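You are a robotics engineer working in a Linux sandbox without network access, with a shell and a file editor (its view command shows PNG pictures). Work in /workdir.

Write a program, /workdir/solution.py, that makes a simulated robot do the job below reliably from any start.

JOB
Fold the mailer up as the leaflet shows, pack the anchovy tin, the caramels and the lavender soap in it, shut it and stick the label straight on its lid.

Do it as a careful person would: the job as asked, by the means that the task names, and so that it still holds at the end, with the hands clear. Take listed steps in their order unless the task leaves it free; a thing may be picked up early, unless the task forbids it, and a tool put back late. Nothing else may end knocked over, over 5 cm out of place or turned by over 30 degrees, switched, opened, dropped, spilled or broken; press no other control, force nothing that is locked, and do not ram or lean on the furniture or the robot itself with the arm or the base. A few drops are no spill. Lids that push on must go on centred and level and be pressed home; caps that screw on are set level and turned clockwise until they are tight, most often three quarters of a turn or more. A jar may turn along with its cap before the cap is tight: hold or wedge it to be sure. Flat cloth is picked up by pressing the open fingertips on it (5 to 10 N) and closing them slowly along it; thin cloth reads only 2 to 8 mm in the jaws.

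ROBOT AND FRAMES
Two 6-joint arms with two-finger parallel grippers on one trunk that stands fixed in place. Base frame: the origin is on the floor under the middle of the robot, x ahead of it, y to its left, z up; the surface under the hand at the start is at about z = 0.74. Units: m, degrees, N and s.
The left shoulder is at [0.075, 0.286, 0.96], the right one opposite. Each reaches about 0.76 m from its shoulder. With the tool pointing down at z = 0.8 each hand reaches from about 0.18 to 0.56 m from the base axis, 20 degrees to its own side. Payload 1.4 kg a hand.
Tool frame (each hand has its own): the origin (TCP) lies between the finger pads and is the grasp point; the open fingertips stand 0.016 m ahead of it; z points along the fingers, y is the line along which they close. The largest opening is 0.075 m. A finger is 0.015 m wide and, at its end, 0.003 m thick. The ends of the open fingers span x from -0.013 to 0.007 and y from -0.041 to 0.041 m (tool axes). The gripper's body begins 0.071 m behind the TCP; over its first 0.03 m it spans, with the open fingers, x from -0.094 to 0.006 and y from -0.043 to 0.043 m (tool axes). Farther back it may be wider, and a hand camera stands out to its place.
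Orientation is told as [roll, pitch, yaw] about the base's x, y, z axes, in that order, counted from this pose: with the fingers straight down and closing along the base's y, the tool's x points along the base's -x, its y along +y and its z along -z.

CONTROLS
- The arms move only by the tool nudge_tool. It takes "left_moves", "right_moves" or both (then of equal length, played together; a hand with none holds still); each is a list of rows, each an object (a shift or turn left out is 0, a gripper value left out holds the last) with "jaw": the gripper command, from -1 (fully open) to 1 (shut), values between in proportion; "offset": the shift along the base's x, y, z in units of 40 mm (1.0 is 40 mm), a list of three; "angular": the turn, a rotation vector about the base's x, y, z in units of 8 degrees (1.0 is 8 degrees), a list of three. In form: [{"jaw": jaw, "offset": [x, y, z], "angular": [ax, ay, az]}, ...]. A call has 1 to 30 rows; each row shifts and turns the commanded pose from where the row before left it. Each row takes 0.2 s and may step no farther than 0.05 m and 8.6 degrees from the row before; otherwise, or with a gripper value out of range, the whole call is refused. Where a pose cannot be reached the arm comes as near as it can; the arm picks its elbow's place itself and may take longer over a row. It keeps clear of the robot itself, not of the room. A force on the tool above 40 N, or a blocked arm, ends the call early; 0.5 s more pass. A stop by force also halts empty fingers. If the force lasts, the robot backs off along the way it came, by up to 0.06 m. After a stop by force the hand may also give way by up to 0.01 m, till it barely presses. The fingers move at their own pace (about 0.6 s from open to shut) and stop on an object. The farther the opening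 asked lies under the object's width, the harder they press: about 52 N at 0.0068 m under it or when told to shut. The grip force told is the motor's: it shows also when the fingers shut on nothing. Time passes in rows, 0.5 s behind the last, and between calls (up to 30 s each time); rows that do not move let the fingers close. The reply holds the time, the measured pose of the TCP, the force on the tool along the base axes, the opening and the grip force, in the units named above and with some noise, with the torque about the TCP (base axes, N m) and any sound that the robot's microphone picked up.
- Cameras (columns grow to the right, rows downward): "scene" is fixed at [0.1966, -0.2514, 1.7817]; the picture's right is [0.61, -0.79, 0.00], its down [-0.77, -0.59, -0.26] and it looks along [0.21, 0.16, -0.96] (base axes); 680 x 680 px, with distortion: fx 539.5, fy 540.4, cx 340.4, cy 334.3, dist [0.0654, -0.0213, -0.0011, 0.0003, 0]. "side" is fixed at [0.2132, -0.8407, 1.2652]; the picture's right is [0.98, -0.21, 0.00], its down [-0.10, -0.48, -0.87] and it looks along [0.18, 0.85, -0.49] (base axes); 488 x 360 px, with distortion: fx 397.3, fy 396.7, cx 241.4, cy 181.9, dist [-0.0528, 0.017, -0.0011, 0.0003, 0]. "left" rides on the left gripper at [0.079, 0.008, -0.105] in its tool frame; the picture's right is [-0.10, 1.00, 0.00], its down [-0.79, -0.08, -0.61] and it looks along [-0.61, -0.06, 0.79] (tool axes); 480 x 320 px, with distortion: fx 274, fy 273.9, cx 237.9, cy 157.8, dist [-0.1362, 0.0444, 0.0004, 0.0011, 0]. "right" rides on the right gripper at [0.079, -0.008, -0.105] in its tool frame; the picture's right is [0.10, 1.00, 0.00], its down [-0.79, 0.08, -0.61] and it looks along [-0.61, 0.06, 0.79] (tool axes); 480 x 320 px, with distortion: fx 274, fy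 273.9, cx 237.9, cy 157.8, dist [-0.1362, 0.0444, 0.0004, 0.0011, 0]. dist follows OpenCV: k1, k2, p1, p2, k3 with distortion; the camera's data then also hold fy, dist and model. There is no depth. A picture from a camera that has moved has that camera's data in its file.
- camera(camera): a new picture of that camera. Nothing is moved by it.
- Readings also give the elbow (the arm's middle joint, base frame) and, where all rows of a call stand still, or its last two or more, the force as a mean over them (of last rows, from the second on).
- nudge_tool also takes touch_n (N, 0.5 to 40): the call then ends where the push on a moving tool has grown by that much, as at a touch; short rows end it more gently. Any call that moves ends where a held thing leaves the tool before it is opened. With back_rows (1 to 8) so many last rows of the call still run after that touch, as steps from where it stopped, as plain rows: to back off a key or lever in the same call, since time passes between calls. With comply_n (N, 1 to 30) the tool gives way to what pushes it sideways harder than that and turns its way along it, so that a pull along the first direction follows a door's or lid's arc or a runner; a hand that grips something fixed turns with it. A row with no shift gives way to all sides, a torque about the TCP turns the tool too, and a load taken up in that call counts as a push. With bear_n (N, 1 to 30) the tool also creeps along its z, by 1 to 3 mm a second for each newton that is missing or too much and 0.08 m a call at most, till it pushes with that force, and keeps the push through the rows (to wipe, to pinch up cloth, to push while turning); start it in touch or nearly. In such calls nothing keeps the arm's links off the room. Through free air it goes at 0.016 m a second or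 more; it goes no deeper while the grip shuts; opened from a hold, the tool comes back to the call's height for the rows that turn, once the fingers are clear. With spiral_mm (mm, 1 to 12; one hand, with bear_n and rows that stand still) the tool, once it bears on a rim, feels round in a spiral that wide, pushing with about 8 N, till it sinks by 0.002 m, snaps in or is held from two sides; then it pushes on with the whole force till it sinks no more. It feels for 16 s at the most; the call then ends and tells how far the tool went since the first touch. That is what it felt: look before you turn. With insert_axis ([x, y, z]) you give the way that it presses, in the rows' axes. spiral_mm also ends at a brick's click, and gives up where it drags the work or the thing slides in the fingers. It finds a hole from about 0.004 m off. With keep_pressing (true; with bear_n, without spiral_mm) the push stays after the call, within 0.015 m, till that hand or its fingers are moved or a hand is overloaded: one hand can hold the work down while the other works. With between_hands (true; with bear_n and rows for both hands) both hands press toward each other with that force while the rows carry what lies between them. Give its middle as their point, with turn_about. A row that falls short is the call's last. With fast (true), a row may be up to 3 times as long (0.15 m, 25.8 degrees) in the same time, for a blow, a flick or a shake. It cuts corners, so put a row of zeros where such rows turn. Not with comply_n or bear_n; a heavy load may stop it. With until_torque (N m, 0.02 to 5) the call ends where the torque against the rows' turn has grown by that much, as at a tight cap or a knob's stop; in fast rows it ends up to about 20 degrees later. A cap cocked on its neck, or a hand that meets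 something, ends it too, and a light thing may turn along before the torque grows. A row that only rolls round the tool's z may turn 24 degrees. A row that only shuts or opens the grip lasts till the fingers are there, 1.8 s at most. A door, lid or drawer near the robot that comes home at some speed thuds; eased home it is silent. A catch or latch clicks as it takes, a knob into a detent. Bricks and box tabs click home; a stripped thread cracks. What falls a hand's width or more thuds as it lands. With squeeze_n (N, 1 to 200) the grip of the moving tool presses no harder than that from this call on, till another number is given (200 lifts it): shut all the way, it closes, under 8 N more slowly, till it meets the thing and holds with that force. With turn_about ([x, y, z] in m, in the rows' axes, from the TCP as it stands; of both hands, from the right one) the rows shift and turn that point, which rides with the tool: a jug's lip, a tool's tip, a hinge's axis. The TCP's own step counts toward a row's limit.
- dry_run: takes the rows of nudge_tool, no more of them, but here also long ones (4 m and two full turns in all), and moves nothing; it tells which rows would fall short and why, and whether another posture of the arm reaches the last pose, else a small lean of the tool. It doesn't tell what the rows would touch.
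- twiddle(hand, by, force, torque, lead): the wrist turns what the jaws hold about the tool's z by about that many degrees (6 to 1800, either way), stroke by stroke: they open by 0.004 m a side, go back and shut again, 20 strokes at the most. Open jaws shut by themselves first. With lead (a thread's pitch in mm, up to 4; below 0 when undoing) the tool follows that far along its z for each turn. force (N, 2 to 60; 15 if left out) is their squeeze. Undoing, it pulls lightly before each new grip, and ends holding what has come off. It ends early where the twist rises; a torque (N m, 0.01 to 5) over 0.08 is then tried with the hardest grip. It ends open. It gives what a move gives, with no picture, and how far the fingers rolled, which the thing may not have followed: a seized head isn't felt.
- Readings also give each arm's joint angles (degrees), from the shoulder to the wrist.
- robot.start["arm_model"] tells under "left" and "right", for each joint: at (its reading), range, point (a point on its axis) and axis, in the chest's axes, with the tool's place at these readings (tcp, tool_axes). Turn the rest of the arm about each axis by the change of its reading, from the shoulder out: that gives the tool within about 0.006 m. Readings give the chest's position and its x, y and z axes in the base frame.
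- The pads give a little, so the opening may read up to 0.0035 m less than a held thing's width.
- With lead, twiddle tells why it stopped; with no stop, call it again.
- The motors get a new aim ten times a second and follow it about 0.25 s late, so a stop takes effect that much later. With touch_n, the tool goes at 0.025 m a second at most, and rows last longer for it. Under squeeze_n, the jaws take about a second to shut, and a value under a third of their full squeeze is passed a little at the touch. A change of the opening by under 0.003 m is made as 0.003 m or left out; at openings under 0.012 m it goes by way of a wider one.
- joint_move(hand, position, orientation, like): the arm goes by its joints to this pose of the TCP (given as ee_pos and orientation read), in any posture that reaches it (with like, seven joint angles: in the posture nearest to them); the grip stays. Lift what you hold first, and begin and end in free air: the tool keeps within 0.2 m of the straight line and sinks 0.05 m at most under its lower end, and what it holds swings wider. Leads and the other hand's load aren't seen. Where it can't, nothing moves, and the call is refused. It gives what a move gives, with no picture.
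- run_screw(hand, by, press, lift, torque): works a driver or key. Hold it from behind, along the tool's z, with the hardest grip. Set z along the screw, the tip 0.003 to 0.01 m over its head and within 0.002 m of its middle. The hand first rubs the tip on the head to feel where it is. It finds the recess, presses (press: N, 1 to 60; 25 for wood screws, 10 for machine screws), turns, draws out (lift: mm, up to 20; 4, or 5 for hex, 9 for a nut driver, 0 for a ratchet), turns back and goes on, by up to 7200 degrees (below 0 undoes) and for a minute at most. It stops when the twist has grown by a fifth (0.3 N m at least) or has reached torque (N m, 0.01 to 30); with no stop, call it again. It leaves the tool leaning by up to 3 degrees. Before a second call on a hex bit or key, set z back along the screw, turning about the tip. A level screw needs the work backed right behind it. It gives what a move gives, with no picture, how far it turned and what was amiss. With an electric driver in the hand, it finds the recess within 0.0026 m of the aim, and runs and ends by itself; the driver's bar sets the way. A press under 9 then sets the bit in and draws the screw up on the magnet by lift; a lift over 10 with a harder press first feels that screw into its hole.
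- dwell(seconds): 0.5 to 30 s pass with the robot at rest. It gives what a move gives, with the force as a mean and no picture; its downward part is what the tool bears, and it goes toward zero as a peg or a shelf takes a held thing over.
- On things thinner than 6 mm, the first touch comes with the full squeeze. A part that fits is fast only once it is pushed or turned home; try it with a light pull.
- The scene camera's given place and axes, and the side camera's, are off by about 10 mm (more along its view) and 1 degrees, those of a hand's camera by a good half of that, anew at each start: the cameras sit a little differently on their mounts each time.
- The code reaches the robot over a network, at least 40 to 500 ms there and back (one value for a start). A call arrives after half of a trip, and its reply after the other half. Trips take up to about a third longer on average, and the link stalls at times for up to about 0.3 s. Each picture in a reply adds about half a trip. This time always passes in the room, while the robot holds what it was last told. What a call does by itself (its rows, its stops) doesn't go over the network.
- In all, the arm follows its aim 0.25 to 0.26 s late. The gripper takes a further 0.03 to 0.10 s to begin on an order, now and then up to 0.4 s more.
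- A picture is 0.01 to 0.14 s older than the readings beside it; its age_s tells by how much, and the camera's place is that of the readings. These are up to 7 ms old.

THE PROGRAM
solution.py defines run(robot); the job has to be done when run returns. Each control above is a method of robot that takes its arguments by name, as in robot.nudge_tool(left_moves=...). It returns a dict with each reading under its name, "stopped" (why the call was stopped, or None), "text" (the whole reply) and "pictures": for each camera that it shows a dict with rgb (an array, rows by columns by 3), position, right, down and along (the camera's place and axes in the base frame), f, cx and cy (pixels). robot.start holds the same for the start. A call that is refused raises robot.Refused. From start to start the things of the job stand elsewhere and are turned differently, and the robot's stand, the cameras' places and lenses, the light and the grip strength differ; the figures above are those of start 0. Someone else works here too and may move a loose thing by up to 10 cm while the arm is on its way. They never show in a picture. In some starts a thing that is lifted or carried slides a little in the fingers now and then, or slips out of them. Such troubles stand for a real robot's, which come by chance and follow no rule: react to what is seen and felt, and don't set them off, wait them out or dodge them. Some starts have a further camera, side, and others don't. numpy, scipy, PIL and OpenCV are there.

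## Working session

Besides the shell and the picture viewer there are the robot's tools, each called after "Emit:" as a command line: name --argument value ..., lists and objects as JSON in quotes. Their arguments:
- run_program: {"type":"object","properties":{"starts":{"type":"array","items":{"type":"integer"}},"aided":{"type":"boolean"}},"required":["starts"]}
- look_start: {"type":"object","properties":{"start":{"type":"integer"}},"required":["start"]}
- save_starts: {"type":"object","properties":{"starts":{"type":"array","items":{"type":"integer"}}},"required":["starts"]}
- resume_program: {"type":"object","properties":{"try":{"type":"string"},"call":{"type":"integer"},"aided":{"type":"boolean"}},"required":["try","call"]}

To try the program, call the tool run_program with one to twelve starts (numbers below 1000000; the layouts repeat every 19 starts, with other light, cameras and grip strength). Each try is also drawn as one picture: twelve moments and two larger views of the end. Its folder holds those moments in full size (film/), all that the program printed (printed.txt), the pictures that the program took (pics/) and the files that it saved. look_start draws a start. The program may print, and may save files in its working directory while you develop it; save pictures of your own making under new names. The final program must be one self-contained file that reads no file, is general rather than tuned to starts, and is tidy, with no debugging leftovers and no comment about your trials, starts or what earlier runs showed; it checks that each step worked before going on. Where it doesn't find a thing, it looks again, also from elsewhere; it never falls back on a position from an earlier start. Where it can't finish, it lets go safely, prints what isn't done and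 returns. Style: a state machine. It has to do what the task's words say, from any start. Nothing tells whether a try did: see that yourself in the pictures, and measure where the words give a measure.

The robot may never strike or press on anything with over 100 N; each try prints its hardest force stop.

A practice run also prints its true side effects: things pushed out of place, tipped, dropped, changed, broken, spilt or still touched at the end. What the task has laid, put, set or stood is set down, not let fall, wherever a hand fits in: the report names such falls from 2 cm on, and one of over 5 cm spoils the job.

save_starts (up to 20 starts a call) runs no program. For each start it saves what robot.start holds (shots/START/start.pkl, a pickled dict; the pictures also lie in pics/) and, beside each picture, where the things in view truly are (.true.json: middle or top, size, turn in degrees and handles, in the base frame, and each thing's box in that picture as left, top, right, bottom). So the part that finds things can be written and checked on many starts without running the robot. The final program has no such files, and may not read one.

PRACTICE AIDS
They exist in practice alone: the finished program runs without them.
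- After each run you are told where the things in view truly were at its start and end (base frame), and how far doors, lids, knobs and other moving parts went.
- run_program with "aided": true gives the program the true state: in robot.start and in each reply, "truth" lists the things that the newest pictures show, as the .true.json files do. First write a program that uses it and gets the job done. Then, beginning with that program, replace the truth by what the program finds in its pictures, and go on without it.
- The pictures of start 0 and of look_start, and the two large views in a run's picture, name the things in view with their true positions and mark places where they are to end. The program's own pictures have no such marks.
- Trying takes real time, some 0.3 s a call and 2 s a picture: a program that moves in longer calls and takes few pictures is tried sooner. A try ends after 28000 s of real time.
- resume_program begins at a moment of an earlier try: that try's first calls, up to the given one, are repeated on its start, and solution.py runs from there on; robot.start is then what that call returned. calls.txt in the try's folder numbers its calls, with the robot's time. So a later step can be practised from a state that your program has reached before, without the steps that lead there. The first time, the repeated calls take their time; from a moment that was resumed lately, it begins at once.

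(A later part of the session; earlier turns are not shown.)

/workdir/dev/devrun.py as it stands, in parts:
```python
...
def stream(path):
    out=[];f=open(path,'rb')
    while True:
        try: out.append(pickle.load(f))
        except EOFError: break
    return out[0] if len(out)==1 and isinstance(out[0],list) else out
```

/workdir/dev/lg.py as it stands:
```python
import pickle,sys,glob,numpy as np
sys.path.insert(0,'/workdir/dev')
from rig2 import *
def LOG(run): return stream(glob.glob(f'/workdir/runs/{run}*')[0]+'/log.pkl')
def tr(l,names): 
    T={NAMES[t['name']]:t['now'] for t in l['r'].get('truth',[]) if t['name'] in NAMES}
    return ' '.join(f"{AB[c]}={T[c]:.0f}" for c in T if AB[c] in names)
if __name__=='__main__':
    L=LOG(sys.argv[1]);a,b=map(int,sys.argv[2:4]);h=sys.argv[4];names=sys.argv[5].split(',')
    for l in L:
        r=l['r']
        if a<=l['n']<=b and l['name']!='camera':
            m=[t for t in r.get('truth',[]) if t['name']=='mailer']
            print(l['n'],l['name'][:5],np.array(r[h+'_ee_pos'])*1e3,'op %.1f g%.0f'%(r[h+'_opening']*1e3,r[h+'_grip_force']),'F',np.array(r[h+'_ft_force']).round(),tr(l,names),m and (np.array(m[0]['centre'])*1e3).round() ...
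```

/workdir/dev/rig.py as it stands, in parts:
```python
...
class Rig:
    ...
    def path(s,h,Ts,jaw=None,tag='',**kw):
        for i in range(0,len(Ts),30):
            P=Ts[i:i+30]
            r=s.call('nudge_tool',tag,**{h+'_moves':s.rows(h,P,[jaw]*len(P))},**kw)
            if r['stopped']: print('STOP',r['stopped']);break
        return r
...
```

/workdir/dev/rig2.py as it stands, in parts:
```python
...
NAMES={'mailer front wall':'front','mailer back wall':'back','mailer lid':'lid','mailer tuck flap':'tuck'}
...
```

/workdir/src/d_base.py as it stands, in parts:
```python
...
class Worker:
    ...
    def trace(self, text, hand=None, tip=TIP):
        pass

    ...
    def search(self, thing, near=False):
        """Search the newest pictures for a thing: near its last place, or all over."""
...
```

```bash
cd /workdir; sed -n 403,512p runs/095_start6/trace.txt | cut -c1-230 | grep -v -E 'locate|room |scan'
```

```text
  [528] == raise the right side ('right',)
  [533] SEE mailer  386 -23 y-0.6 err 2 -1 -0.6 0.2s
  [539] SEE mailer  387 -23 y-0.6 err 1 -0 -0.6 0.1s
  [541] down r [ -18.3 -236.3   -0.3] miss [4.3 1.3 0.3] felt [ 0.7  0.1 -4.6]
  [543] edge r [ -18.  -224.    -0.5] miss [ 4.  -3.   0.2] felt [ 0.8  8.3 -4.9]
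  [545] swing 2 force 0.5 r [ -17.7 -223.4    3.4] miss [ 3.7 -3.4  3.5] felt [0.1 8.3 0.9]
  [546] swing 9 force 2.0 r [ -17.6 -221.4   18.2] miss [ 3.6 -2.9  2.7] felt [0.  8.6 1.7]
  [547] swing 15 force 2.0 r [ -18.  -215.8   30.5] miss [ 4.  -2.8  3.5] felt [-0.1  8.5  2.3]
  [548] swing 22 force 2.0 r [ -13.7 -190.4   44.9] miss [ -0.3 -19.8   0.6] felt [ 0.6  4.1 -1. ]
  [550] swing 16 force 0.0 r [  -9.4 -181.8   36.5] miss [ -4.6 -36.2  -1.5] felt [ 0.1  1.5 -0.8]
  [554] SEE mailer  387 -23 y-0.6 err 1 -0 -0.6 RT=12(4) RI=14(24) 0.2s
  [554] SEE mailer  387 -23 y-0.7 err 1 -0 -0.7 RT=12(4) RI=14(24) 0.2s
  [556] under r [   0.5 -199.9    6.9] miss [ 1.9 -5.2 -1.4] felt [ 0.1  0.3 -0.1]
  [560] pinched 0.0113 r [  -5.5 -179.    50.3] miss [3.5 0.5 4.7] felt [-0.1 -0.5  1.4]
  [563] held r [  -5.4 -106.4  104.9] miss [ 3.4  5.7 -5. ] felt [ 1.5  2.6 -5. ]
  [577] SEE mailer  388 -23 y-0.6 err 1 -1 -0.6 RO=39(38) RT=12(4) RI=16(24) 0.3s
  [577] SEE mailer  388 -23 y-0.6 err 1 -1 -0.6 RT=14(4) RI=15(24) 0.3s
--- snapshot at call 577
  [577] rooms [22. 22.]
  [577] == roll the right side in ('right', 8)
  [582] SEE mailer  388 -23 y-0.7 err 1 -1 -0.7 RI=15(24) 0.2s
  [585] drawn l [-36.1  99.8  58.4] miss [7.1 1.2 0.6] felt [  1.5  -0.7 -10. ]
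  [590] drawn l [  1.7 100.7  57.1] miss [-0.7  0.3  0.9] felt [  0.    0.  -18.1]
  [591] drawn l [  3.3 102.4  55.4] miss [-2.3 -1.4  1.6] felt [ -1.7  -0.1 -18.6]
  [599] SEE mailer  387 -22 y-0.3 err 1 -1 -0.3 F=86(86) B=85(84) LBE=83(80) LW=1(-0) RT=14(4) RI=15(24) 0.2s
  [606] SEE mailer  387 -22 y-0.3 err 1 -1 -0.3 LFE=83(80) RT=13(4) RI=14(24) 0.1s
  [608] rolled [150, 76, 189, 37] 0.055 r [  -8.4 -166.3   57.2] miss [ 0.4 -3.2 -0.7] felt [-0.1 -1.2  1.8]
  [609] rolled [122, 85, 161, 46] 0.055 r [  -7.1 -138.1   66.3] miss [-0.9 -3.4 -0.8] felt [-0.1 -0.4  0.9]
  [610] rolled [92, 85, 131, 46] 0.055 r [ -10.3 -108.1   65.6] miss [ 2.3 -3.4 -0.1] felt [-0.   0.3  0.2]
  [611] rolled [85, 76, 118, 44] 0.0452 r [-10.2 -98.2  58.7] miss [ 2.2 -3.3  1.3] felt [-0.5  0.7 -4.3]
  [612] rolled [81, 66, 108, 42] 0.0359 r [-11.5 -90.8  47.7] miss [ 3.5 -3.7  6.3] felt [-1.8 -0.6 -5.1]
  [613] rolled [77, 55, 103, 38] 0.0304 r [-14.2 -87.2  40.9] miss [ 6.2 -2.8  5.6] felt [-0.9 -0.1 -5.8]
  [614] rolled [74, 43, 103, 34] 0.0304 r [-13.8 -84.5  33.5] miss [ 7.8 -4.   5. ] felt [-0.8 -1.6 -1.2]
  [615] rolled [75, 31, 103, 30] 0.0281 r [ -6.2 -85.9  22.9] miss [10.2 -3.1  7.6] felt [ 0.8 -1.2 -0.9]
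  [617] pinched 0.0086 r [-30.3 -93.9  78.2] miss [ 2.3 -0.1  2.8] felt [ 0.3 -0.3  1.3]
  [619] pinched 0.009 r [-30.5 -90.8  80.3] miss [ 2.5 -3.2 -0.3] felt [ 0.3 -1.5  1.8]
  [620] pressed 10 0.0094 [-8.2 -4.7 16.9] r [-30.7 -90.4  76.2] miss [ 2.7 -3.6 -1.2] felt [ 0.8 -0.4 -8.8]
  [621] pressed 17 0.0097 [-8.4 -6.4 22.9] r [-31.6 -89.7  75. ] miss [ 3.6 -4.3  0. ] felt [  2.3   0.5 -19.3]
  [622] pressed 24 0.0097 [-9.4 -6.7 25.3] r [-32.8 -89.5  72.7] miss [ 4.8 -4.5  2.3] felt [  3.    1.2 -27.9]
  [624] pressed 14 0.0175 [-5.  -2.  14.6] r [-29.8 -87.5  71.7] miss [ 1.8 -6.5  1.3] felt [  2.7  -0.2 -17.8]
  [625] pressed 20 0.0175 [-4.6 -1.9 20.8] r [-30.3 -87.4  71.3] miss [ 2.3 -6.6  1.7] felt [  2.9   0.3 -24. ]
  [626] pressed 26 0.0175 [-3.5 -1.7 26.2] r [-30.8 -87.8  70.3] miss [ 2.8 -6.2  2.7] felt [  2.8   0.9 -29.5]
  [627] pressed 31 0.0172 [-3.9 -1.4 30.1] r [-33.9 -90.4  66.2] miss [ 5.9 -3.6  6.8] felt [  2.5   1.5 -33.2]
  [628] pressed 35 0.0172 [-4.2 -3.5 33. ] r [-35.1 -89.9  65.7] miss [ 7.1 -4.1  7.3] felt [  3.4   1.8 -38.5]
  [631] pinched 0.0086 r [-28.  -93.7  77.6] miss [ 0.  -0.3  3.4] felt [-1.  -0.5  2.2]
  [633] pinched 0.009 r [-29.2 -91.1  79.6] miss [ 1.2 -2.9  0.4] felt [-1.3 -1.8  2.5]
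  [634] pressed 10 0.0097 [-7.3 -5.3 13. ] r [-29.4 -90.1  75.5] miss [ 1.4 -3.9 -0.5] felt [  1.   -0.2 -11.7]
  [635] pressed 17 0.0101 [-7.6 -4.6 18.5] r [-29.9 -89.6  73.8] miss [ 1.9 -4.4  1.2] felt [  1.8   0.5 -21. ]
  [636] pressed 24 0.0101 [-6.8 -4.1 23.3] r [-30.7 -89.9  70.9] miss [ 2.7 -4.1  4.1] felt [  1.5   1.  -28.1]
  [638] pressed 14 0.0164 [-6.1 -2.4 15.5] r [-28.4 -87.1  71.6] miss [ 0.4 -6.9  1.4] felt [  0.7  -0.7 -15.5]
  [639] pressed 20 0.0164 [-5.5 -1.5 22.8] r [-29.1 -86.4  71.2] miss [ 1.1 -7.6  1.8] felt [  2.1   0.  -23.5]
  [640] pressed 26 0.0164 [-4.4 -1.4 25.8] r [-30.  -87.3  69.9] miss [ 2.  -6.7  3.1] felt [  2.    0.7 -29. ]
  [641] pressed 31 0.0164 [-3.8 -1.6 29.2] r [-32.5 -88.8  66.3] miss [ 4.5 -5.2  6.7] felt [  2.    1.2 -33.5]
  [642] pressed 35 0.0164 [-4.2 -2.3 33.4] r [-33.9 -89.3  65.7] miss [ 5.9 -4.7  7.3] felt [  2.5   1.5 -38. ]
  [657] SEE mailer  390 -22 y0.6 err 2 0 -0.4 F=84(84) RO=53(52) RT=42(41) RI=67(67) 0.3s
  [657] SEE mailer  390 -22 y0.6 err 2 0 -0.4 RT=44(41) 0.3s
--- snapshot at call 657
  [657] rooms [22. 22.]
  [657] == roll the right side in ('right', 8)
  [662] SEE mailer  390 -22 y0.5 err 2 -0 -0.5 RT=45(41) 0.2s
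  [665] drawn l [-38.5 100.7  58.8] miss [9.5 0.3 0.2] felt [ 2.3 -1.1 -9.7]
  [670] drawn l [  8.  101.8  57.1] miss [-7.  -0.8  0.9] felt [ -0.9  -0.2 -17.5]
  [671] drawn l [  7.9 101.5  54.5] miss [-6.9 -0.5  2.5] felt [ -2.7   1.4 -16.7]
  [679] SEE mailer  388 -22 y0.6 err 1 -1 -0.4 LW=-1(-1) RO=50 RT=46(41) 0.2s
  [686] SEE mailer  388 -21 y0.5 err 1 -0 -0.5 RT=45(41) 0.1s
  [688] rolled [150, 76, 189, 37] 0.055 r [  -7.1 -166.8   59. ] miss [-0.9 -2.7 -2.5] felt [-0.  -0.3  0.4]
  [689] rolled [122, 85, 161, 46] 0.055 r [  -8.5 -138.5   68. ] miss [ 0.5 -3.  -2.5] felt [ 0.3  0.7 -0.5]
  [690] rolled [92, 85, 131, 46] 0.055 r [ -10.7 -107.9   68. ] miss [ 2.7 -3.6 -2.5] felt [ 0.4  1.2 -1.2]
  [691] rolled [85, 76, 118, 44] 0.0456 r [ -17.2 -101.6   51.3] miss [9.2 0.1 8.7] felt [ 0.4  1.7 -3.7]
  [692] rolled [81, 66, 108, 42] 0.0374 r [-17.2 -93.2  50.3] miss [ 9.2 -1.3  3.7] felt [  2.    5.3 -12.1]
  [693] rolled [77, 55, 103, 38] 0.0331 r [-17.1 -89.9  52.3] miss [ 9.1 -0.1 -5.8] felt [  5.6  10.3 -22.9]
  [694] rolled [74, 43, 103, 34] 0.0335 r [-14.4 -87.2  54.9] miss [  8.4  -1.3 -16.4] felt [ 11.5  11.7 -37.9]
   [695] STOPPED stopped in row 4 (right hand): the force on the tool passed its limit at 44 N (the readings are from after the stop); the commanded pose is now the measured one
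  !! stopped in row 4 (right hand): the force on the tool passed its limit at 44 N (the readings are from after the stop); the commanded pose is now the measured one ['roll_side', 'follow', 'follow', 'send', 'play']
```

```bash
cd /workdir; python3 dev/lg.py 095_start6 606 660 right RT,RI,RO,F,B,RFE,RBE,LFE,LBE | cut -c1-220; python3 dev/lg.py 095_start6 686 697 right RT,RI,RO,F,B,RFE,RBE | cut -c1-220; ls runs/095_start6/ runs/095_start6/pics | head -30
```

```text
607 nudge [ 377.5 -223.3  790.4] op 74.9 g0 F [ 0. -0.  3.] RI=24 RT=4 LFE=80 LBE=80 RO=40 RFE=83 RBE=80 [386. -21. 741.] 
608 nudge [ 377.4 -199.6  802. ] op 55.0 g0 F [ 4. -3. -2.] RI=24 RT=4 LFE=80 LBE=80 RO=52 RFE=83 RBE=81 [386. -21. 742.] 
609 nudge [ 378.9 -171.7  810.6] op 55.0 g0 F [ 4. -3. -2.] RT=5 RI=24 LFE=80 RO=71 RFE=86 LBE=80 RBE=85 [386. -22. 742.] 
610 nudge [ 375.7 -141.9  809.1] op 55.0 g0 F [-1. -3.  3.] RT=6 RI=27 RO=90 RFE=90 LFE=80 RBE=90 LBE=80 [386. -22. 742.] 
611 nudge [ 375.7 -131.9  802.1] op 45.2 g1 F [-1. -4.  7.] RT=24 RO=91 RFE=98 RI=48 LFE=80 RBE=95 LBE=80 [386. -22. 741.] 
612 nudge [ 374.3 -124.   791.5] op 35.9 g2 F [-2. -1.  6.] RT=68 RO=90 RFE=90 RI=50 RBE=93 LFE=80 LBE=80 [386. -22. 741.] 
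613 nudge [ 370.7 -119.1  786.7] op 30.4 g2 F [ 0. -1.  2.] RT=75 RFE=89 RO=89 RI=61 RBE=92 LFE=80 LBE=80 [386. -22. 741.] 
614 nudge [ 369.3 -114.2  781.2] op 30.4 g1 F [-4. -1.  4.] RFE=89 RT=74 RO=89 RI=72 RBE=91 LFE=80 LBE=80 [386. -22. 741.] 
615 nudge [ 375.7 -112.5  771.8] op 28.1 g1 F [-4. -2.  2.] RI=86 RO=89 RFE=89 RT=72 RBE=89 LFE=80 LBE=80 [386. -22. 741.] 
616 nudge [ 411.9 -106.3  766. ] op 38.2 g1 F [0. 1. 4.] RI=82 RBE=89 RO=88 RT=68 RFE=89 LFE=80 LBE=80 [386. -22. 741.] 
617 nudge [ 416.8 -119.4  765.9] op 8.6 g33 F [ 2.  4. -3.] RBE=90 RO=90 RI=112 RT=68 RFE=90 LFE=80 LBE=80 [387. -22. 741.] 
618 nudge [ 416.2 -118.5  765.6] op 15.6 g1 F [-0.  1.  0.] RBE=90 RO=90 RI=108 RT=67 RFE=90 LFE=80 LBE=80 [387. -22. 741.] 
619 nudge [ 416.2 -117.3  768.4] op 9.0 g26 F [-5. -4.  4.] RBE=90 RO=90 RI=111 RT=69 RFE=90 LFE=80 LBE=80 [387. -22. 743.] 
620 nudge [ 416.1 -117.7  764.6] op 9.4 g30 F [-8. -5. 17.] RBE=90 RO=90 RI=110 RT=70 RFE=90 LFE=80 LBE=80 [387. -22. 741.] 
621 nudge [ 415.5 -117.6  763.7] op 9.7 g30 F [-8. -6. 23.] RBE=90 RO=90 RI=110 RT=70 RFE=90 LFE=80 LBE=80 [387. -22. 741.] 
622 nudge [ 414.2 -118.1  761.5] op 9.7 g31 F [-9. -7. 25.] RBE=90 RO=90 RI=110 RT=70 RFE=90 LFE=80 LBE=80 [387. -22. 741.] 
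623 nudge [ 417.3 -117.8  763.6] op 12.1 g14 F [-9. -6. 15.] RBE=90 RO=90 RI=109 RT=71 RFE=90 LFE=80 LBE=80 [388. -21. 741.] 
624 nudge [ 417.5 -118.1  761.6] op 17.5 g6 F [-5. -2. 15.] RBE=91 RO=90 RI=107 RT=69 RFE=92 LFE=80 LBE=80 [388. -21. 741.] 
625 nudge [ 417.  -117.9  761.1] op 17.5 g7 F [-5. -2. 21.] RBE=91 RO=90 RI=107 RT=69 RFE=92 LFE=80 LBE=80 [388. -21. 741.] 
626 nudge [ 416.2 -118.4  759.9] op 17.5 g7 F [-4. -2. 26.] RBE=91 RO=90 RI=107 RT=69 RFE=91 LFE=80 LBE=80 [388. -21. 741.] 
627 nudge [ 412.4 -121.5  755.1] op 17.2 g6 F [-4. -1. 30.] RBE=91 RO=90 RI=107 RT=69 RFE=91 LFE=80 LBE=80 [388. -21. 741.] 
628 nudge [ 411.1 -120.9  754.6] op 17.2 g6 F [-4. -4. 33.] RBE=91 RO=90 RI=107 RT=69 RFE=91 LFE=80 LBE=80 [388. -21. 741.] 
629 nudge [ 419.  -118.1  762.5] op 17.2 g6 F [-6. -0.  8.] RBE=91 RO=90 RI=108 RT=68 RFE=91 LFE=80 LBE=80 [388. -22. 741.] 
630 nudge [ 418.4 -107.1  766.3] op 38.2 g0 F [ 4.  4. -3.] RBE=89 RI=92 RO=88 RT=59 RFE=89 LFE=80 LBE=80 [388. -22. 741.] 
631 nudge [ 419.5 -119.1  765.7] op 8.6 g32 F [3. 5. 0.] RBE=90 RO=90 RI=113 RT=67 RFE=90 LFE=80 LBE=80 [388. -22. 742.] 
632 nudge [ 418.8 -118.3  765.4] op 15.6 g0 F [-0.  1. -0.] RBE=90 RO=90 RI=110 RT=66 RFE=90 LFE=80 LBE=80 [388. -22. 741.] 
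633 nudge [ 418.  -117.1  768.2] op 9.0 g13 F [-5. -3.  2.] RBE=90 RO=90 RI=113 RT=67 RFE=90 LFE=80 LBE=80 [388. -22. 743.] 
634 nudge [ 418.1 -117.4  764.6] op 9.7 g17 F [-7. -5. 13.] RBE=90 RO=90 RI=113 RT=67 RFE=90 LFE=80 LBE=80 [388. -22. 741.] 
635 nudge [ 417.8 -117.6  763.2] op 10.1 g18 F [-8. -5. 18.] RBE=90 RO=90 RI=112 RT=68 RFE=90 LFE=80 LBE=80 [388. -22. 741.] 
636 nudge [ 416.9 -118.2  760.2] op 10.1 g17 F [-7. -4. 23.] RBE=90 RO=90 RI=110 RT=70 RFE=90 LFE=80 LBE=80 [388. -22. 741.] 
637 nudge [ 418.7 -117.3  761.9] op 10.9 g24 F [-8. -8. 15.] RBE=90 RO=90 RI=109 RT=71 RFE=90 LFE=80 LBE=80 [388. -22. 741.] 
638 nudge [ 419.4 -117.8  761.8] op 16.4 g1 F [-6. -2. 16.] RBE=90 RO=90 RI=107 RT=70 RFE=90 LFE=80 LBE=80 [388. -22. 741.] 
639 nudge [ 418.6 -117.1  761.4] op 16.4 g3 F [-6. -2. 23.] RBE=90 RO=90 RI=108 RT=69 RFE=90 LFE=80 LBE=80 [388. -22. 741.] 
640 nudge [ 417.4 -118.2  759.9] op 16.4 g3 F [-4. -1. 26.] RBE=90 RO=90 RI=108 RT=69 RFE=90 LFE=80 LBE=80 [388. -22. 741.] 
641 nudge [ 414.3 -120.1  755.7] op 16.4 g4 F [-4. -2. 29.] RBE=90 RO=90 RI=108 RT=69 RFE=90 LFE=80 LBE=80 [388. -22. 741.] 
642 nudge [ 412.7 -120.6  755. ] op 16.4 g4 F [-4. -2. 33.] RBE=90 RO=90 RI=108 RT=69 RFE=90 LFE=80 LBE=80 [388. -22. 741.] 
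643 nudge [ 421.  -118.5  763. ] op 16.4 g4 F [-3.  2.  7.] RBE=90 RO=90 RI=108 RT=69 RFE=90 LFE=80 LBE=80 [388. -22. 741.] 
644 nudge [ 421.3 -119.   763.5] op 30.4 g0 F [-2.  1.  2.] RBE=89 RO=89 RI=104 RT=66 RFE=89 LFE=80 LBE=80 [388. -22. 741.] 
645 nudge [ 382.3 -177.2  810.3] op 40.6 g0 F [-1.  1. -4.] RT=41 RI=67 LFE=80 RO=52 LBE=80 RFE=83 RBE=81 [388. -22. 741.] 
646 nudge [ 381.1 -176.8  810.3] op 40.6 g0 F [-1.  1. -3.] RT=41 RI=67 LFE=80 RO=52 LBE=80 RFE=83 RBE=81 [388. -22. 741.] 
647 nudge [ 381.3 -176.8  810.4] op 40.6 g0 F [-1.  1. -4.] RT=41 RI=67 LFE=80 RO=52 LBE=80 RFE=83 RBE=81 [388. -22. 742.] 
648 nudge [ 381.5 -176.9  810.6] op 40.6 g0 F [-1.  2. -3.] RT=41 RI=67 RO=52 RFE=83 RBE=81 LFE=80 [388. -22. 742.] 
649 joint [ 381.7 -176.7  810.9] op 40.6 g0 F [-0.  1. -4.] RT=41 RI=67 RO=52 RFE=83 RBE=81 LFE=80 [388. -22. 742.] 
650 nudge [ 382.  -176.8  811.2] op 40.6 g0 F [-0.  1. -3.] RT=41 RI=67 RO=52 RFE=83 RBE=81 F=84 B=83 [388. -22. 742.] 
651 nudge [ 383.2 -176.8  846. ] op 40.6 g0 F [-1.  1. -4.] RT=41 RI=67 RO=52 RFE=83 RBE=81 F=84 B=83 [388. -22. 742.] 
652 joint [ 381.5 -176.8  845.7] op 40.6 g0 F [-0.  2. -3.] RT=41 RI=67 RO=52 RFE=83 RBE=81 F=84 B=83 [388. -22. 742.] 
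653 nudge [ 317.2 -279.3  915. ] op 40.6 g0 F [-1.  0. -4.] RT=41 RI=67 LFE=80 RFE=83 RO=52 [388. -22. 742.] 
658 joint [ 317.8 -279.2  915.6] op 40.6 g0 F [-0. -0. -4.] RT=41 RI=67 LFE=80 RFE=83 RO=52 [388. -22. 742.] 
659 nudge [ 318.2 -279.1  916.1] op 40.6 g0 F [ 1. -0. -3.] LFE=80 LBE=80 F=84 B=83 RT=41 [388. -22. 742.] 
687 nudge [ 382.1 -222.2  791.8] op 74.9 g0 F [ 0. -1.  3.] RT=41 RO=49 RI=67 RFE=83 RBE=82 [387. -21. 741.] 
688 nudge [ 382.1 -199.4  803.7] op 55.0 g0 F [ 4. -2. -2.] RT=41 RI=67 RO=49 RFE=83 RBE=82 [387. -21. 741.] 
689 nudge [ 380.6 -171.5  812.3] op 55.0 g0 F [ 5. -1. -4.] RT=41 RI=67 RO=49 RFE=83 RBE=82 [387. -21. 741.] 
690 nudge [ 378.  -141.1  811.6] op 55.0 g0 F [ 1. -1.  2.] RT=41 RI=67 RO=58 RFE=84 RBE=83 [387. -21. 742.] 
691 nudge [ 371.2 -134.6  795.3] op 45.6 g3 F [-0. -4.  6.] RT=40 RI=75 RFE=84 RO=61 RBE=87 [387. -21. 741.] 
692 nudge [ 371.3 -126.1  794.6] op 37.4 g8 F [-6. -6. 13.] RT=32 RFE=87 RI=82 RO=78 RBE=122 [387. -21. 741.] 
693 nudge [ 370.4 -121.7  798.2] op 33.1 g14 F [ -5. -10.  12.] RT=22 RI=92 RFE=88 RO=84 RBE=134 [387. -21. 741.] 
694 nudge [ 371.3 -117.   802.9] op 33.5 g16 F [-12. -15.  26.] RT=22 RI=92 RFE=88 RO=84 RBE=134 [387. -21. 741.] 
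695 nudge [ 374.  -116.   809.8] op 29.3 g11 F [1. 0. 5.] RT=3 RI=109 RFE=89 RO=87 RBE=133 [388. -21. 741.] ['stopped in row 4 (right hand): the force on the tool passed its limit at 44 N (the reading']
696 nudge [ 373.3 -115.1  810. ] op 28.9 g9 F [-1. -0.  4.] RT=8 RI=105 RFE=89 RO=86 RBE=133 [388. -21. 741.] 
697 nudge [ 373.7 -116.   810.1] op 49.1 g0 F [ 0. -1.  1.] RI=83 RT=28 RFE=87 RO=77 RBE=88 [388. -21. 741.] 
runs/095_start6/:
calls.txt
ctx_157.pkl
ctx_196.pkl
ctx_293.pkl
ctx_333.pkl
ctx_377.pkl
ctx_420.pkl
ctx_486.pkl
ctx_50.pkl
ctx_528.pkl
ctx_577.pkl
ctx_657.pkl
ctx_709.pkl
ctx_760.pkl
ctx_812.pkl
film
film.png
log.pkl
looks.pkl
pics
printed.txt
solution.py
trace.txt

runs/095_start6/pics:
000_left.json
000_left.png
000_right.json
000_right.png
```

```bash
cd /workdir; cat dev/clk2.py | head -40; ls -d runs/09* runs/08* | tr '\n' ' '
```

```text
"""Every stretch in which a side is rolled in (T+I>170): best T, front/back wall angle then, force"""
import glob,pickle,sys,numpy as np
sys.path.insert(0,'/workdir/dev')
from devrun import stream
for f in sorted(glob.glob('/workdir/runs/*/log.pkl')):
    if int(f.split('/')[-2][:3])<45: continue
    try: L=stream(f)
    except Exception as e: continue
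    yaw=0;W={}
    cur={h:[] for h in('left','right')};done=set()
    def flush(h):
        c=cur[h];cur[h]=[]
        if len(c)<3: return
        b=max(c,key=lambda r:r[1]);fz=max(r[2] for r in c)
        print(f.split('/')[-2],c[0][0],h[0],'T0=%.0f Tmax=%.0f'%(c[0][1],b[1]),'Fz %.0f'%fz,'F=%s B=%s'%tuple('%.0f%s'%(v[0],'' if abs(v[1]-b[0])<4 else '?') if v else '-' for v in b[3]),'ears',b[4],'CLICK' if h in done else '')
    for l in L:
        if not isinstance(l,dict) or 'r' not in l: continue
        tr={t['name']:t for t in l['r'].get('truth',[])}
        if 'mailer' in tr: yaw=np.radians(tr['mailer']['yaw']+90)
        for n,t in tr.items():
            w=n.split()
            if n in('mailer front wall','mailer back wall'): W[w[1]]=(t['now'],l['n'])
            elif w[-1]=='ear':
                W[n]=t['now']
                if f'mailer {w[2]} wall' not in tr and abs(t['axis'][2])>0.3:
                    a=np.array(t['axis'])*np.sign(t['axis'][2]);W[w[2]]=(np.degrees(np.arctan2(a[2],(a[0]*np.cos(yaw)+a[1]*np.sin(yaw))*(1 if w[2]=='back' else -1))),l['n'])
        for h in cur:
            if h in done: continue
            T,I=[tr.get(f'mailer {h} {n}',{}).get('now') for n in('wall top','inner wall')]
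            if T is None or I is None: continue
            if T+I>172:
                cur[h].append((l['n'],T,l['r'].get(h+'_ft_force',[0,0,0])[2],(W.get('front'),W.get('back')),[round(W.get(f'mailer {h} {e} ear',0)) for e in('front','back')]))
                if 'click' in l['r']['text']: done.add(h);flush(h)
            elif T+I<140: flush(h)
    for h in cur: flush(h)
runs/080_start5 runs/081_start5 runs/082_start5 runs/083_start5 runs/084_start5 runs/085_start5 runs/086_start5 runs/087_start5 runs/088_start5 runs/089_start5 runs/090_start5 runs/091_start5 runs/092_start5 runs/093_start5 runs/094_start5 runs/095_start0 runs/095_start1 runs/095_start10 runs/095_start11 runs/095_start13 runs/095_start2 runs/095_start3 runs/095_start4 runs/095_start6 runs/095_start7 runs/095_start8 runs/095_start9 
```

```bash
cd /workdir; cat > dev/lk2.py <<'EOF'
"""For each lock_side: truth T/I, walls, at each traced line"""
import sys,glob,re,pickle,numpy as np
sys.path.insert(0,'/workdir/dev')
from lg import *
for d in sorted(glob.glob('/workdir/runs/%s_*'%sys.argv[1])):
    L={l['n']:l for l in stream(d+'/log.pkl')}
    side=None;out=[]
    for line in open(d+'/trace.txt'):
        m=re.search(r'== roll the (\w+)',line)
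        if m:
            if out: print(' '.join(out))
            side=m[1];out=[d[-11:],side[0].upper()]
        elif '== ' in line: side=None
        m=re.match(r'\s*\[(\d+)\] (pinched|pressed \d+|rolled \[75)',line)
        if side and m:
            n=int(m[1]);r=L[n]['r'];T={NAMES[t['name']]:t['now'] for t in r.get('truth',[]) if t['name'] in NAMES}
            g=lambda k:'%.0f'%T[k] if k in T else '?'
            ck='*' if any('click' in L[k]['r']['text'] for k in (n,) ) else ''
            out.append(f"{m[2][0]+m[2][8:] if m[2][:3]=='pre' else m[2][:2]}:{g(side+' top')}/{g(side+' inner')}{ck}"+(f"({r[side+'_opening']*1e3:.1f})" if m[2]=='pinched' else '')+(f"[{g(side+' front ear')},{g(side+' back ear')}]" if m[2][0]=='r' else ''))
    if out: print(' '.join(out))
EOF
python3 dev/lk2.py 095
```

```text
/095_start0 R ro:94/60[90,90] pi:70/110(8.8) pi:72/108(8.9) p10:74/106 p17:75/106 p24:76/104 p14:91/90 p20:94/86 p26:94/86
/095_start0 L ro:98/61[90,90] pi:73/107(8.8) pi:81/100*(9.1) p10:81/99 p14:95/86 p20:95/86 p26:95/86
095_start10 R ro:80/77[90,90] pi:69/111(8.7) pi:70/110(9.1) p10:72/108 p17:72/108 p24:72/108 p14:85/95* p20:93/88 p26:94/86
095_start10 L ro:98/59[90,90] pi:72/108(9.1) pi:81/100*(9.5) p10:81/100 p14:94/86 p20:95/85 p26:95/85
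095_start11 R ro:90/68[89,89] pi:70/111(8.7) pi:69/106(13.4) p10:69/110 p17:80/101* p14:84/96 p20:86/95 p26:94/86
095_start11 L ro:98/61[90,90] pi:73/107(8.7) pi:80/100*(9.5) p10:80/100 p14:93/87 p20:94/86 p26:94/86
/095_start2 R ro:88/72[90,90] pi:69/111(8.6) pi:69/111(9.6) p10:73/107 p17:78/102 p24:80/100* p14:83/96 p20:86/95 p26:94/86
/095_start2 L ro:98/62[90,90] pi:73/107(8.8) pi:81/100*(9.0) p10:81/99 p14:91/89 p20:94/86 p26:94/86
/095_start3 R ro:92/66[90,90] pi:70/110(8.7) pi:72/108(9.3) p10:74/106 p17:78/102 p24:81/99* p14:86/95 p20:86/94 p26:92/88
/095_start3 L ro:98/62[90,90] pi:71/110(9.5) pi:81/100*(9.6) p10:81/100
/095_start6 R ro:72/86[89,89] pi:68/112(8.6) pi:69/111(9.0) p10:70/110 p17:70/110 p24:70/110 p14:69/107 p20:69/107 p26:69/107 p31:69/107 p35:69/107 pi:67/113(8.6) pi:67/113(9.0) p10:67/113 p17:68/112 p24:70/110 p14:70/107 p20:69/108 p26:69/108 p31:69/108 p35:69/108
/095_start6 R
/095_start6 R
/095_start6 R
/095_start7 R ro:75/84[89,89] pi:67/112(8.6) pi:68/112(9.1) p10:68/112 p17:69/111 p24:70/110 p14:79/100 p20:80/99* p26:89/91
/095_start7 L ro:98/60[89,89] pi:73/107(8.8) pi:80/100*(9.6) p10:80/100 p14:89/91 p20:94/86 p26:95/86
/095_start8 R ro:91/68[89,89] pi:69/111(8.7) pi:70/104(13.8) p10:68/108 p17:69/108 p24:69/108 p14:71/102 p20:71/102 p26:70/103 p31:70/103 p35:70/104 pi:69/111(8.7) pi:69/111(9.3) p10:71/109 p17:72/108 p24:78/102 p14:80/99 p20:80/99 p26:84/95
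/095_start8 L ro:98/60[89,89] pi:73/107(8.7) pi:80/100*(9.6) p10:80/100 p14:88/92 p20:93/88 p26:94/86
/095_start9 R ro:90/66[90,90] pi:69/111(8.6) pi:69/106(13.4) p10:75/105 p17:76/104 p24:77/103 p14:83/97 p20:85/95 p26:94/86
/095_start9 L ro:98/62[90,90] pi:72/108(8.6) pi:79/101(9.1) p10:80/101* p14:87/93 p20:91/89 p26:94/86
```

```bash
cd /workdir; cat > dev/lk3.py <<'EOF'
"""For each roll: walls (from ear axes), T/I at each traced line"""
import sys,glob,re,pickle,numpy as np
sys.path.insert(0,'/workdir/dev')
from lg import *
def walls(r):
    tr={t['name']:t for t in r.get('truth',[])};W={}
    if 'mailer' not in tr: return '?'
    yaw=np.radians(tr['mailer']['yaw']+90)
    for n,t in tr.items():
        w=n.split()
        if w[-1]=='ear' and abs(t['axis'][2])>0.3:
            a=np.array(t['axis'])*np.sign(t['axis'][2]);W[w[2]]=np.degrees(np.arctan2(a[2],(a[0]*np.cos(yaw)+a[1]*np.sin(yaw))*(1 if w[2]=='back' else -1)))
    return '%.0f,%.0f'%(W.get('front',0),W.get('back',0))
for d in sorted(glob.glob('/workdir/runs/%s*'%sys.argv[1])):
    L={l['n']:l for l in stream(d+'/log.pkl')}
    side=None;out=[]
    for line in open(d+'/trace.txt'):
        m=re.search(r'== roll the (\w+)',line)
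        if m:
            if out: print(' '.join(out))
            side=m[1];out=[d[-11:],side[0].upper()]
            if side=='left' and len(sys.argv)<3: side=None;out=[]
        elif '== ' in line: side=None
        m=re.match(r'\s*\[(\d+)\] (pinched|pressed (?:10|24|14|26)|rolled \[(?:150|92|85|81|77|75))',line)
        if side and m and len(out)<15:
            n=int(m[1]);r=L[n]['r'];T={NAMES[t['name']]:t['now'] for t in r.get('truth',[]) if t['name'] in NAMES}
            g=lambda k:'%.0f'%T[k] if k in T else '?'
            out.append(f"{m[2][0]+m[2][8:]}:{g(side+' top')}/{g(side+' inner')}[{walls(r)}]")
    if out: print(' '.join(out))
EOF
python3 dev/lk3.py 095; python3 dev/lk3.py 095_start7 L | tail -1
```

```text
/095_start0 R r150:4/16[85,84] r92:9/20[84,83] r85:30/31[84,83] r81:83/32[84,84] r77:90/43[84,84] r75:94/60[85,85] p:70/110[85,85] p:72/108[85,85] p10:74/106[85,85] p24:76/104[85,85] p14:91/90[88,88] p26:94/86[88,88]
095_start10 R r150:8/20[85,84] r92:10/22[83,82] r85:26/40[83,82] r81:65/43[83,82] r77:71/64[83,83] r75:80/77[84,84] p:69/111[84,84] p:70/110[84,84] p10:72/108[84,84] p24:72/108[84,84] p14:85/95[88,88] p26:94/86[88,88]
095_start11 R r150:5/26[84,85] r92:8/31[83,84] r85:28/51[83,84] r81:75/51[83,84] r77:87/56[84,84] r75:90/68[84,84] p:70/111[85,85] p:69/106[85,85] p10:69/110[85,85] p14:84/96[88,88] p26:94/86[88,88]
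/095_start2 R r150:4/22[87,84] r92:8/27[85,82] r85:32/42[85,82] r81:67/43[85,82] r77:77/66[85,83] r75:88/72[85,84] p:69/111[85,84] p:69/111[85,84] p10:73/107[85,84] p24:80/100[85,84] p14:83/96[88,88] p26:94/86[88,88]
/095_start3 R r150:4/26[86,85] r92:7/30[85,83] r85:26/50[85,83] r81:72/50[85,83] r77:86/57[85,84] r75:92/66[85,84] p:70/110[85,85] p:72/108[85,85] p10:74/106[85,85] p24:81/99[85,85] p14:86/95[88,88] p26:92/88[88,88]
/095_start6 R r150:4/24[85,83] r92:6/27[84,81] r85:24/48[84,81] r81:68/50[84,81] r77:75/61[84,81] r75:72/86[84,82] p:68/112[84,83] p:69/111[84,83] p10:70/110[84,83] p24:70/110[84,83] p14:69/107[84,83] p26:69/107[84,83] p:67/113[84,83]
/095_start6 R r150:41/67[85,84] r92:41/67[84,83] r85:40/75[84,82] r81:32/82[84,88] r77:22/92[84,92]
/095_start6 R r150:28/67[85,84] r92:28/67[85,83] r85:35/80[84,83] r81:25/90[84,87] r77:7/106[84,92]
/095_start6 R r150:22/67[85,84] r92:24/71[85,82] r85:31/84[84,82] r81:19/95[84,87] r77:6/107[84,92]
/095_start7 R r150:1/23[84,83] r92:5/29[84,82] r85:18/49[84,82] r81:64/52[84,82] r77:71/76[84,83] r75:75/84[84,83] p:67/112[84,83] p:68/112[83,83] p10:68/112[84,83] p24:70/110[84,83] p14:79/100[84,84] p26:89/91[88,88]
/095_start8 R r150:7/20[85,85] r92:10/24[84,83] r85:30/38[84,83] r81:77/38[84,83] r77:88/48[84,84] r75:91/68[84,84] p:69/111[84,84] p:70/104[84,84] p10:68/108[84,84] p24:69/108[84,84] p14:71/102[84,84] p26:70/103[84,84] p:69/111[84,84]
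/095_start9 R r150:3/25[86,85] r92:8/31[84,84] r85:30/43[84,83] r81:77/44[84,83] r77:87/52[84,84] r75:90/66[84,84] p:69/111[85,85] p:69/106[85,85] p10:75/105[85,85] p24:77/103[85,85] p14:83/97[88,88] p26:94/86[88,88]
/095_start7 L r150:5/24[88,88] r92:8/28[88,88] r85:38/43[88,88] r81:88/42[88,88] r77:95/47[88,88] r75:98/60[88,88] p:73/107[88,88] p:80/100[88,88] p10:80/100[88,88] p14:89/91[89,89] p26:95/86[89,89]
```

```bash
cd /workdir; cat dev/wl.py | head -30; python3 dev/wl.py 095 2>&1 | cut -c1-260
```

```text
"""true wall and ear angles at the start of each step: wl.py RUN"""
import glob,sys,re
sys.path.insert(0,'/workdir/dev')
from devrun import stream
N={'F':'front wall','B':'back wall','rf':'right front ear','lf':'left front ear','rb':'right back ear','lb':'left back ear'}
for d in sorted(glob.glob(f'/workdir/runs/{sys.argv[1]}*')):
    steps={int(m[1]):m[2] for m in re.finditer(r'\[(\d+)\] == (.*?) \(',open(d+'/trace.txt').read())}
    cur={};out=[];last={};mx={}
    for l in stream(d+'/log.pkl'):
        if not isinstance(l,dict) or 'r' not in l: continue
        for t in l['r'].get('truth',[]):
            for k,v in N.items():
                if t['name']=='mailer '+v: cur[k]=t['now'];mx[k]=max(mx.get(k,0),t['now'])
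        if l['n'] in steps:
            ch=' '.join(f"{k}{v:.0f}"+(f"^{mx[k]:.0f}" if mx[k]>100 else '') for k,v in cur.items() if abs(v-last.get(k,0))>1.5);last.update({k:v for k,v in cur.items() if abs(v-last.get(k,0))>1.5});mx={k:0 for k in mx}
            nm=''.join(w[0] for w in steps[l['n']].split() if w not in('the','in','up','and'))
            out.append(f"{ch} >{nm}")
            if 'roll' in steps[l['n']] and len(sys.argv)<3: break
    print(d.split('/')[-1],' '.join(out))
095_start0  >cfbw F44 B32 >rbw B52^100 >sbw rb-8 lb-8 >sfw rf-7 F85^143 lf-7 B85 >frfe rf84^142 F79 >flfe lf85^144 >frbe rf80 rb82^138 B76 >flbe lb81^137 >rrs rf84 >rrs
095_start1  >cfbw  >cfbw
095_start10  >cfbw F39 B33 >rbw B48^101 >sbw lb-5 rb-5 >sfw lf-2 F84^142 B84 rf-2 >frfe F80 rf83^141 >flfe lf85^143 >frbe B76 rb82^138 >flbe lb82^139 >rrs  >rrs
095_start11  >cfbw B32 F42 >rbw B46 >sbw lb-13 B88 rb-13 >sfw F84^142 >frfe F78 rf84^141 >flfe B85 lf87^146 >frbe B79 rb82^138 >flbe lb84^142 B76 >rrs  >rrs
095_start13 
095_start2  >cfbw B33 F38 >rbw B52^100 >sbw lb-8 rb-8 >sfw rf-13 B84 lf-13 F87^146 >frfe rf83^141 F83 >flfe B79 lf83^141 >frbe B77 rb81^137 >flbe lb84^142 B75 >rrs  >rrs
095_start3  >cfbw B32 F7 >cfbw  >cfbw B30 F41 >rbw B52^100 >sbw lb-7 B85^125 rb-7 >sfw lf-9 F86^144 rf-9 >frfe F82 rf84^142 >flfe lf85^143 >frbe B76 rb82^139 >flbe lb81^137 >rrs  >rrs
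095_start4  >cfbw  >cfbw  >cfbw  >cfbw
095_start6  >cfbw F42 B32 >rbw B48^101 >sbw lb-5 B53 rb-5 >sfw lf-9 rf-9 F85^144 B84 >frfe rf83^141 F81 >flfe lf83^141 >frbe B77 rb80^136 >flbe lb85^144 B75 >rrs  >rrs
095_start7  >cfbw F44 B33 >rbw B48^100 >sbw lb-7 B55 rb-7 >sfw F84^141 B85 >frfe F79 rf84^142 >flfe lf83^140 F76 B80 >frbe B75 rb81^137 >flbe lb82^138 >rrs  >rrs
095_start8  >cfbw F42 B31 >rbw B53^101 >sbw rb-6 lb-6 >sfw lf-9 rf-9 F85^144 B84 >frfe rf83^141 F81 >flfe lf84^143 B80 >frbe rb83^140 B76 >flbe lb82^138 >rrs  >rrs
095_start9  >cfbw F42 B33 >rbw B52 >sbw B87 rb-12 lb-12 >sfw F86^145 rf-11 lf-11 >frfe F81 rf83^140 >flfe lf85^143 >frbe B79 rb81^138 >flbe lb85^144 >rrs  >rrs
```

```bash
cd /workdir; ls; ls -a | grep git; for f in runs/0[4-8]*/trace.txt; do if grep -q -E 'drawn|ears' $f; then echo $f $(grep -E '== |drawn|rolled \[(150|75)|pressed|click' $f | sed -E 's/^ *\[([0-9]+)\] //' | cut -c1-12 | awk '{printf "%s ", $1}' | sed -E 's/(pressed )+/P /g; s/(drawn )+/D /g; s/(rolled )+/R /g' | cut -c1-120); fi; done; head -30 dev/o_hold2.py
```

```text
dev
old
pics
runs
shots
solution.py
src
src_v1
start0
runs/076_start0/trace.txt == P == P == == == == == == == == == == D R == == R == == == ==
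runs/076_start2/trace.txt == P == == == == == == == == == D R == D R == D R
runs/076_start5/trace.txt == P == == == == == == == == == D R == D R == D R
runs/076_start9/trace.txt == == P == == == == == == == == == == D R >> == == R >> == == == == == == == == ==
runs/077_start11/trace.txt == P == == == == == == == == == D R == D R >> == == == R == R == R
runs/077_start13/trace.txt == == P == == == == == == == == == D R == D R >> == == R == R == R
runs/077_start2/trace.txt == P == == == == == == == == == D R == D R ==
runs/077_start5/trace.txt == P == == == == == == == == == D R == D R == D R
runs/077_start6/trace.txt == P == == == == == == == == == D == D R == D R
runs/077_start7/trace.txt == P == == == == == == == == == D == D R == D R
runs/077_start8/trace.txt == P == P == == == == == == == == == D R == D R >> == == == == R == == ==
runs/077_start9/trace.txt == P == == == == == == == == == D R >> == == R == R == R
runs/079_start5/trace.txt == D R P
runs/080_start5/trace.txt self.tra
runs/081_start5/trace.txt == D R P
runs/082_start5/trace.txt == D R P
runs/083_start5/trace.txt == D R P
runs/084_start5/trace.txt == D R P
runs/085_start5/trace.txt == D R P
runs/086_start5/trace.txt == D R P
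runs/087_start5/trace.txt == D R P
runs/088_start5/trace.txt == D R P >> P
runs/089_start5/trace.txt == D R P
from clr import *
w=layout(5)
def best(angles_list,moves,way,helper,xs,ys,stations,maxlean=40,n=6000,label=''):
    hand=OTHER[helper];s=SIDE[helper];rng=np.random.default_rng(0);recs=[]
    for A in angles_list:
        w.angles={**dict.fromkeys(CREASES,0.0),**A};u=Understudy(w);u.hands=Rec(u);getattr(u,moves)(*way);recs.append(u.hands.rec)
    def ev(V,detail=False):
        P=np.array([tip_at([v[0],s*v[1],CARD],sided(helper,*v[2:])) for v in V]);R={}
        def put(k,v): R[k]=np.minimum(R.get(k,1),v)
        for si,st in enumerate(stations):
            a=w.hands[helper];q=a.posture(st@P);b=balls_at(a,q,0.0);put('slack',a.slack(q)+0.0);
            T,o,ax=a.chain(q);led=q+(np.cross(ax,place(st@P,TIP)[:,None]-o)*[0,0,-20]).sum(-1)/STIFFNESS;bl=balls_at(a,led,0.0)
            put('led',(a.room(led)+4)*0.003);put('robot',(off_robot(bl)-RADII).min(-1))
            up=balls_at(a,a.posture(st@frame(0.02*UP)@P),0.0)
            for rec in recs:
                for i,(hs,panels,ang) in enumerate(rec):
                    if i%3 and i!=len(rec)-1: continue
                    for nme,Pn in panels.items():
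                        if (abs(Pn[2,2]-1)+abs(Pn[2,3])>0.003) and (i==0 or np.abs(Pn-rec[0][1][nme]).max()>1e-3) :
                            S_=Slab(st@Pn,PANELS[nme][3],CARD);put(nme,(S_.distance(b)-RADII).min(-1)+(0.004 if i else 0))
                            if i==0: put(nme,(S_.distance(up)-RADII).min(-1))
                    if hand in hs and rec is recs[0]:
                        ob=balls_at(w.hands[hand],w.hands[hand].posture(st@inverse(HOME)@hs[hand][0]),hs[hand][1]);m=RADII>0.01
                        put('arms',between(b[:,m],RADII[m],ob[m],RADII[m]))
        lean=np.degrees(np.arccos(-P[:,2,2]))
        sc=np.min(list(R.values()),0)-0.0008*np.maximum(lean-maxlean,0)
        if detail: return ' '.join(f'{k}:{v[0]*1e3:.0f}' for k,v in sorted(R.items(),key=lambda t:t[1][0])[:6])+f' lean {lean[0]:.0f}'
        return sc
    lo=np.array([xs[0],ys[0],-150,-10,-45]);hi=np.array([xs[1],ys[1],150,40,10])
    V=rng.uniform(lo,hi,(1200,5));sc=np.concatenate([ev(p) for p in np.array_split(V,6)]);res=[]
```

```bash
cd /workdir; sed -n '45,140p' runs/095_start13/trace.txt | cut -c1-200 | grep -v -E 'locate|scan|snapshot'
```

```text
  [58] SEE anchovy tin  356 457 y149.6 err -5 0 -0.4 2.9s
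  [58] search caramels 1.26
  [58] SEE caramels  489 484 y134.6 err -4 -0 -0.4 2.9s
  [58] search lavender soap 0.87
  [58] SEE lavender soap  262 -129 y136.2 err -6 2 -0.8 2.5s
  [58] rooms [ -531.9 -1149.4]
  [58] station for 2 steps
  [58] to [380.  50.] 16 in 25
  [59] room l 49
  [61] room r 48
  [65] SEE mailer  405 94 y125.9 err -5 2 -0.1 1.0s
  [67] lags [-14.8  -1.   -0.1   3.3]
  [68] lags [-7.8  0.3 -3.6 -3.3]
  [69] lags [-7.2  0.9  0.7  1.9]
  [72] SEE mailer  398 88 y107.5 err -5 2 -0.5 0.6s
   [73] >> right hand out of reach, approached as far as the arm can: row 5 (row 5: the arm would meet the robot's body; short by 0.003 m and 1.0 degrees)
  [73] lags [ -9.2   0.2 -13.8  11.4]
   [74] >> right hand out of reach, approached as far as the arm can: row 1 (row 1: the arm would meet the robot's body; short by 0.008 m and 3.0 degrees)
  [74] lags [ -8.1   0.6 -13.7  11.5]
   [75] >> right hand out of reach, approached as far as the arm can: row 1 (row 1: the arm would meet the robot's body; short by 0.016 m and 6.0 degrees)
  [75] lags [ -4.8  -0.3 -13.   11. ]
   [76] >> right hand out of reach, approached as far as the arm can: row 1 (row 1: the arm would meet the robot's body; short by 0.016 m and 6.0 degrees)
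  [78] SEE mailer  397 89 y104.8 err -5 2 -0.2 0.1s
   [79] >> right hand out of reach, approached as far as the arm can: row 1 (row 1: the arm would meet the robot's body; short by 0.001 m and 3.0 degrees)
  !! an arm fell short of its path ['arrange', 'slide', 'take_along', 'follow', 'send']
While arranging: an arm fell short of its path
  [85] room l 87
  [88] room r 105
  [93] SEE mailer  396 89 y104.6 err -6 2 -0.4 0.3s
  [93] SEE mailer  396 89 y104.6 err -6 2 -0.4 0.4s
  [93] SEE feeder  576 -139 y0.9 err -7 3 -0.1 0.1s
  [93] SEE anchovy tin  356 457 y149.8 err -5 -0 -0.2 0.1s
  [93] SEE caramels  488 484 y134.5 err -5 -0 -0.5 0.1s
  [93] SEE lavender soap  262 -129 y136.5 err -6 2 -0.5 0.1s
  [93] rooms [ -321.6 -1163.2]
  [93] station for 2 steps
  [93] to [370. 100.] 36 in 15
  [94] room l 49
  [96] room r 46
  [100] SEE mailer  397 89 y104.6 err -5 2 -0.4 0.2s
  [102] lags [-7.1  0.6 -4.   1.8]
  [103] lags [-2.   0.5 -0.9  1.1]
  [105] search mailer 0.83
  [105] SEE mailer  393 91 y99.3 err -5 2 0.3 1.1s
   [106] >> right hand out of reach, approached as far as the arm can: row 5 (row 5: the arm would meet the robot's body; short by 0.003 m and 1.0 degrees)
  [106] lags [-10.9  -0.7 -18.6  11.4]
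   [107] >> right hand out of reach, approached as far as the arm can: row 1 (row 1: the arm would meet the robot's body; short by 0.011 m and 4.0 degrees)
  [107] lags [ -9.5  -0.4 -18.5  11.4]
   [108] >> right hand out of reach, approached as far as the arm can: row 1 (row 1: the arm would meet the robot's body; short by 0.011 m and 4.0 degrees)
  [108] lags [ -8.   -0.5 -18.5  11.4]
   [109] >> right hand out of reach, approached as far as the arm can: row 1 (row 1: the arm would meet the robot's body; short by 0.011 m and 4.0 degrees)
  [111] SEE mailer  391 91 y93.9 err -6 1 -0.1 0.4s
   [112] >> right hand out of reach, approached as far as the arm can: row 3 (row 3: the arm would meet the robot's body; short by 0.014 m and 2.0 degrees)
  !! an arm fell short of its path ['arrange', 'slide', 'take_along', 'follow', 'send']
While arranging: an arm fell short of its path
  [118] room l 87
  [121] room r 102
  [126] SEE mailer  393 92 y92.1 err -6 2 0.1 0.3s
  [126] SEE mailer  393 92 y92.1 err -6 2 0.1 0.3s
  [126] SEE feeder  576 -139 y1.0 err -7 3 -0.0 0.1s
  [126] SEE anchovy tin  355 457 y149.8 err -6 -0 -0.2 0.1s
  [126] SEE caramels  488 484 y134.4 err -5 -0 -0.6 0.1s
  [126] SEE lavender soap  262 -129 y136.5 err -6 2 -0.5 0.1s
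  [126] rooms [ -204.2 -1143.4]
  [126] station for 2 steps
  [126] to [370. 100.] 36 in 12
  [127] room l 49
  [129] room r 48
```

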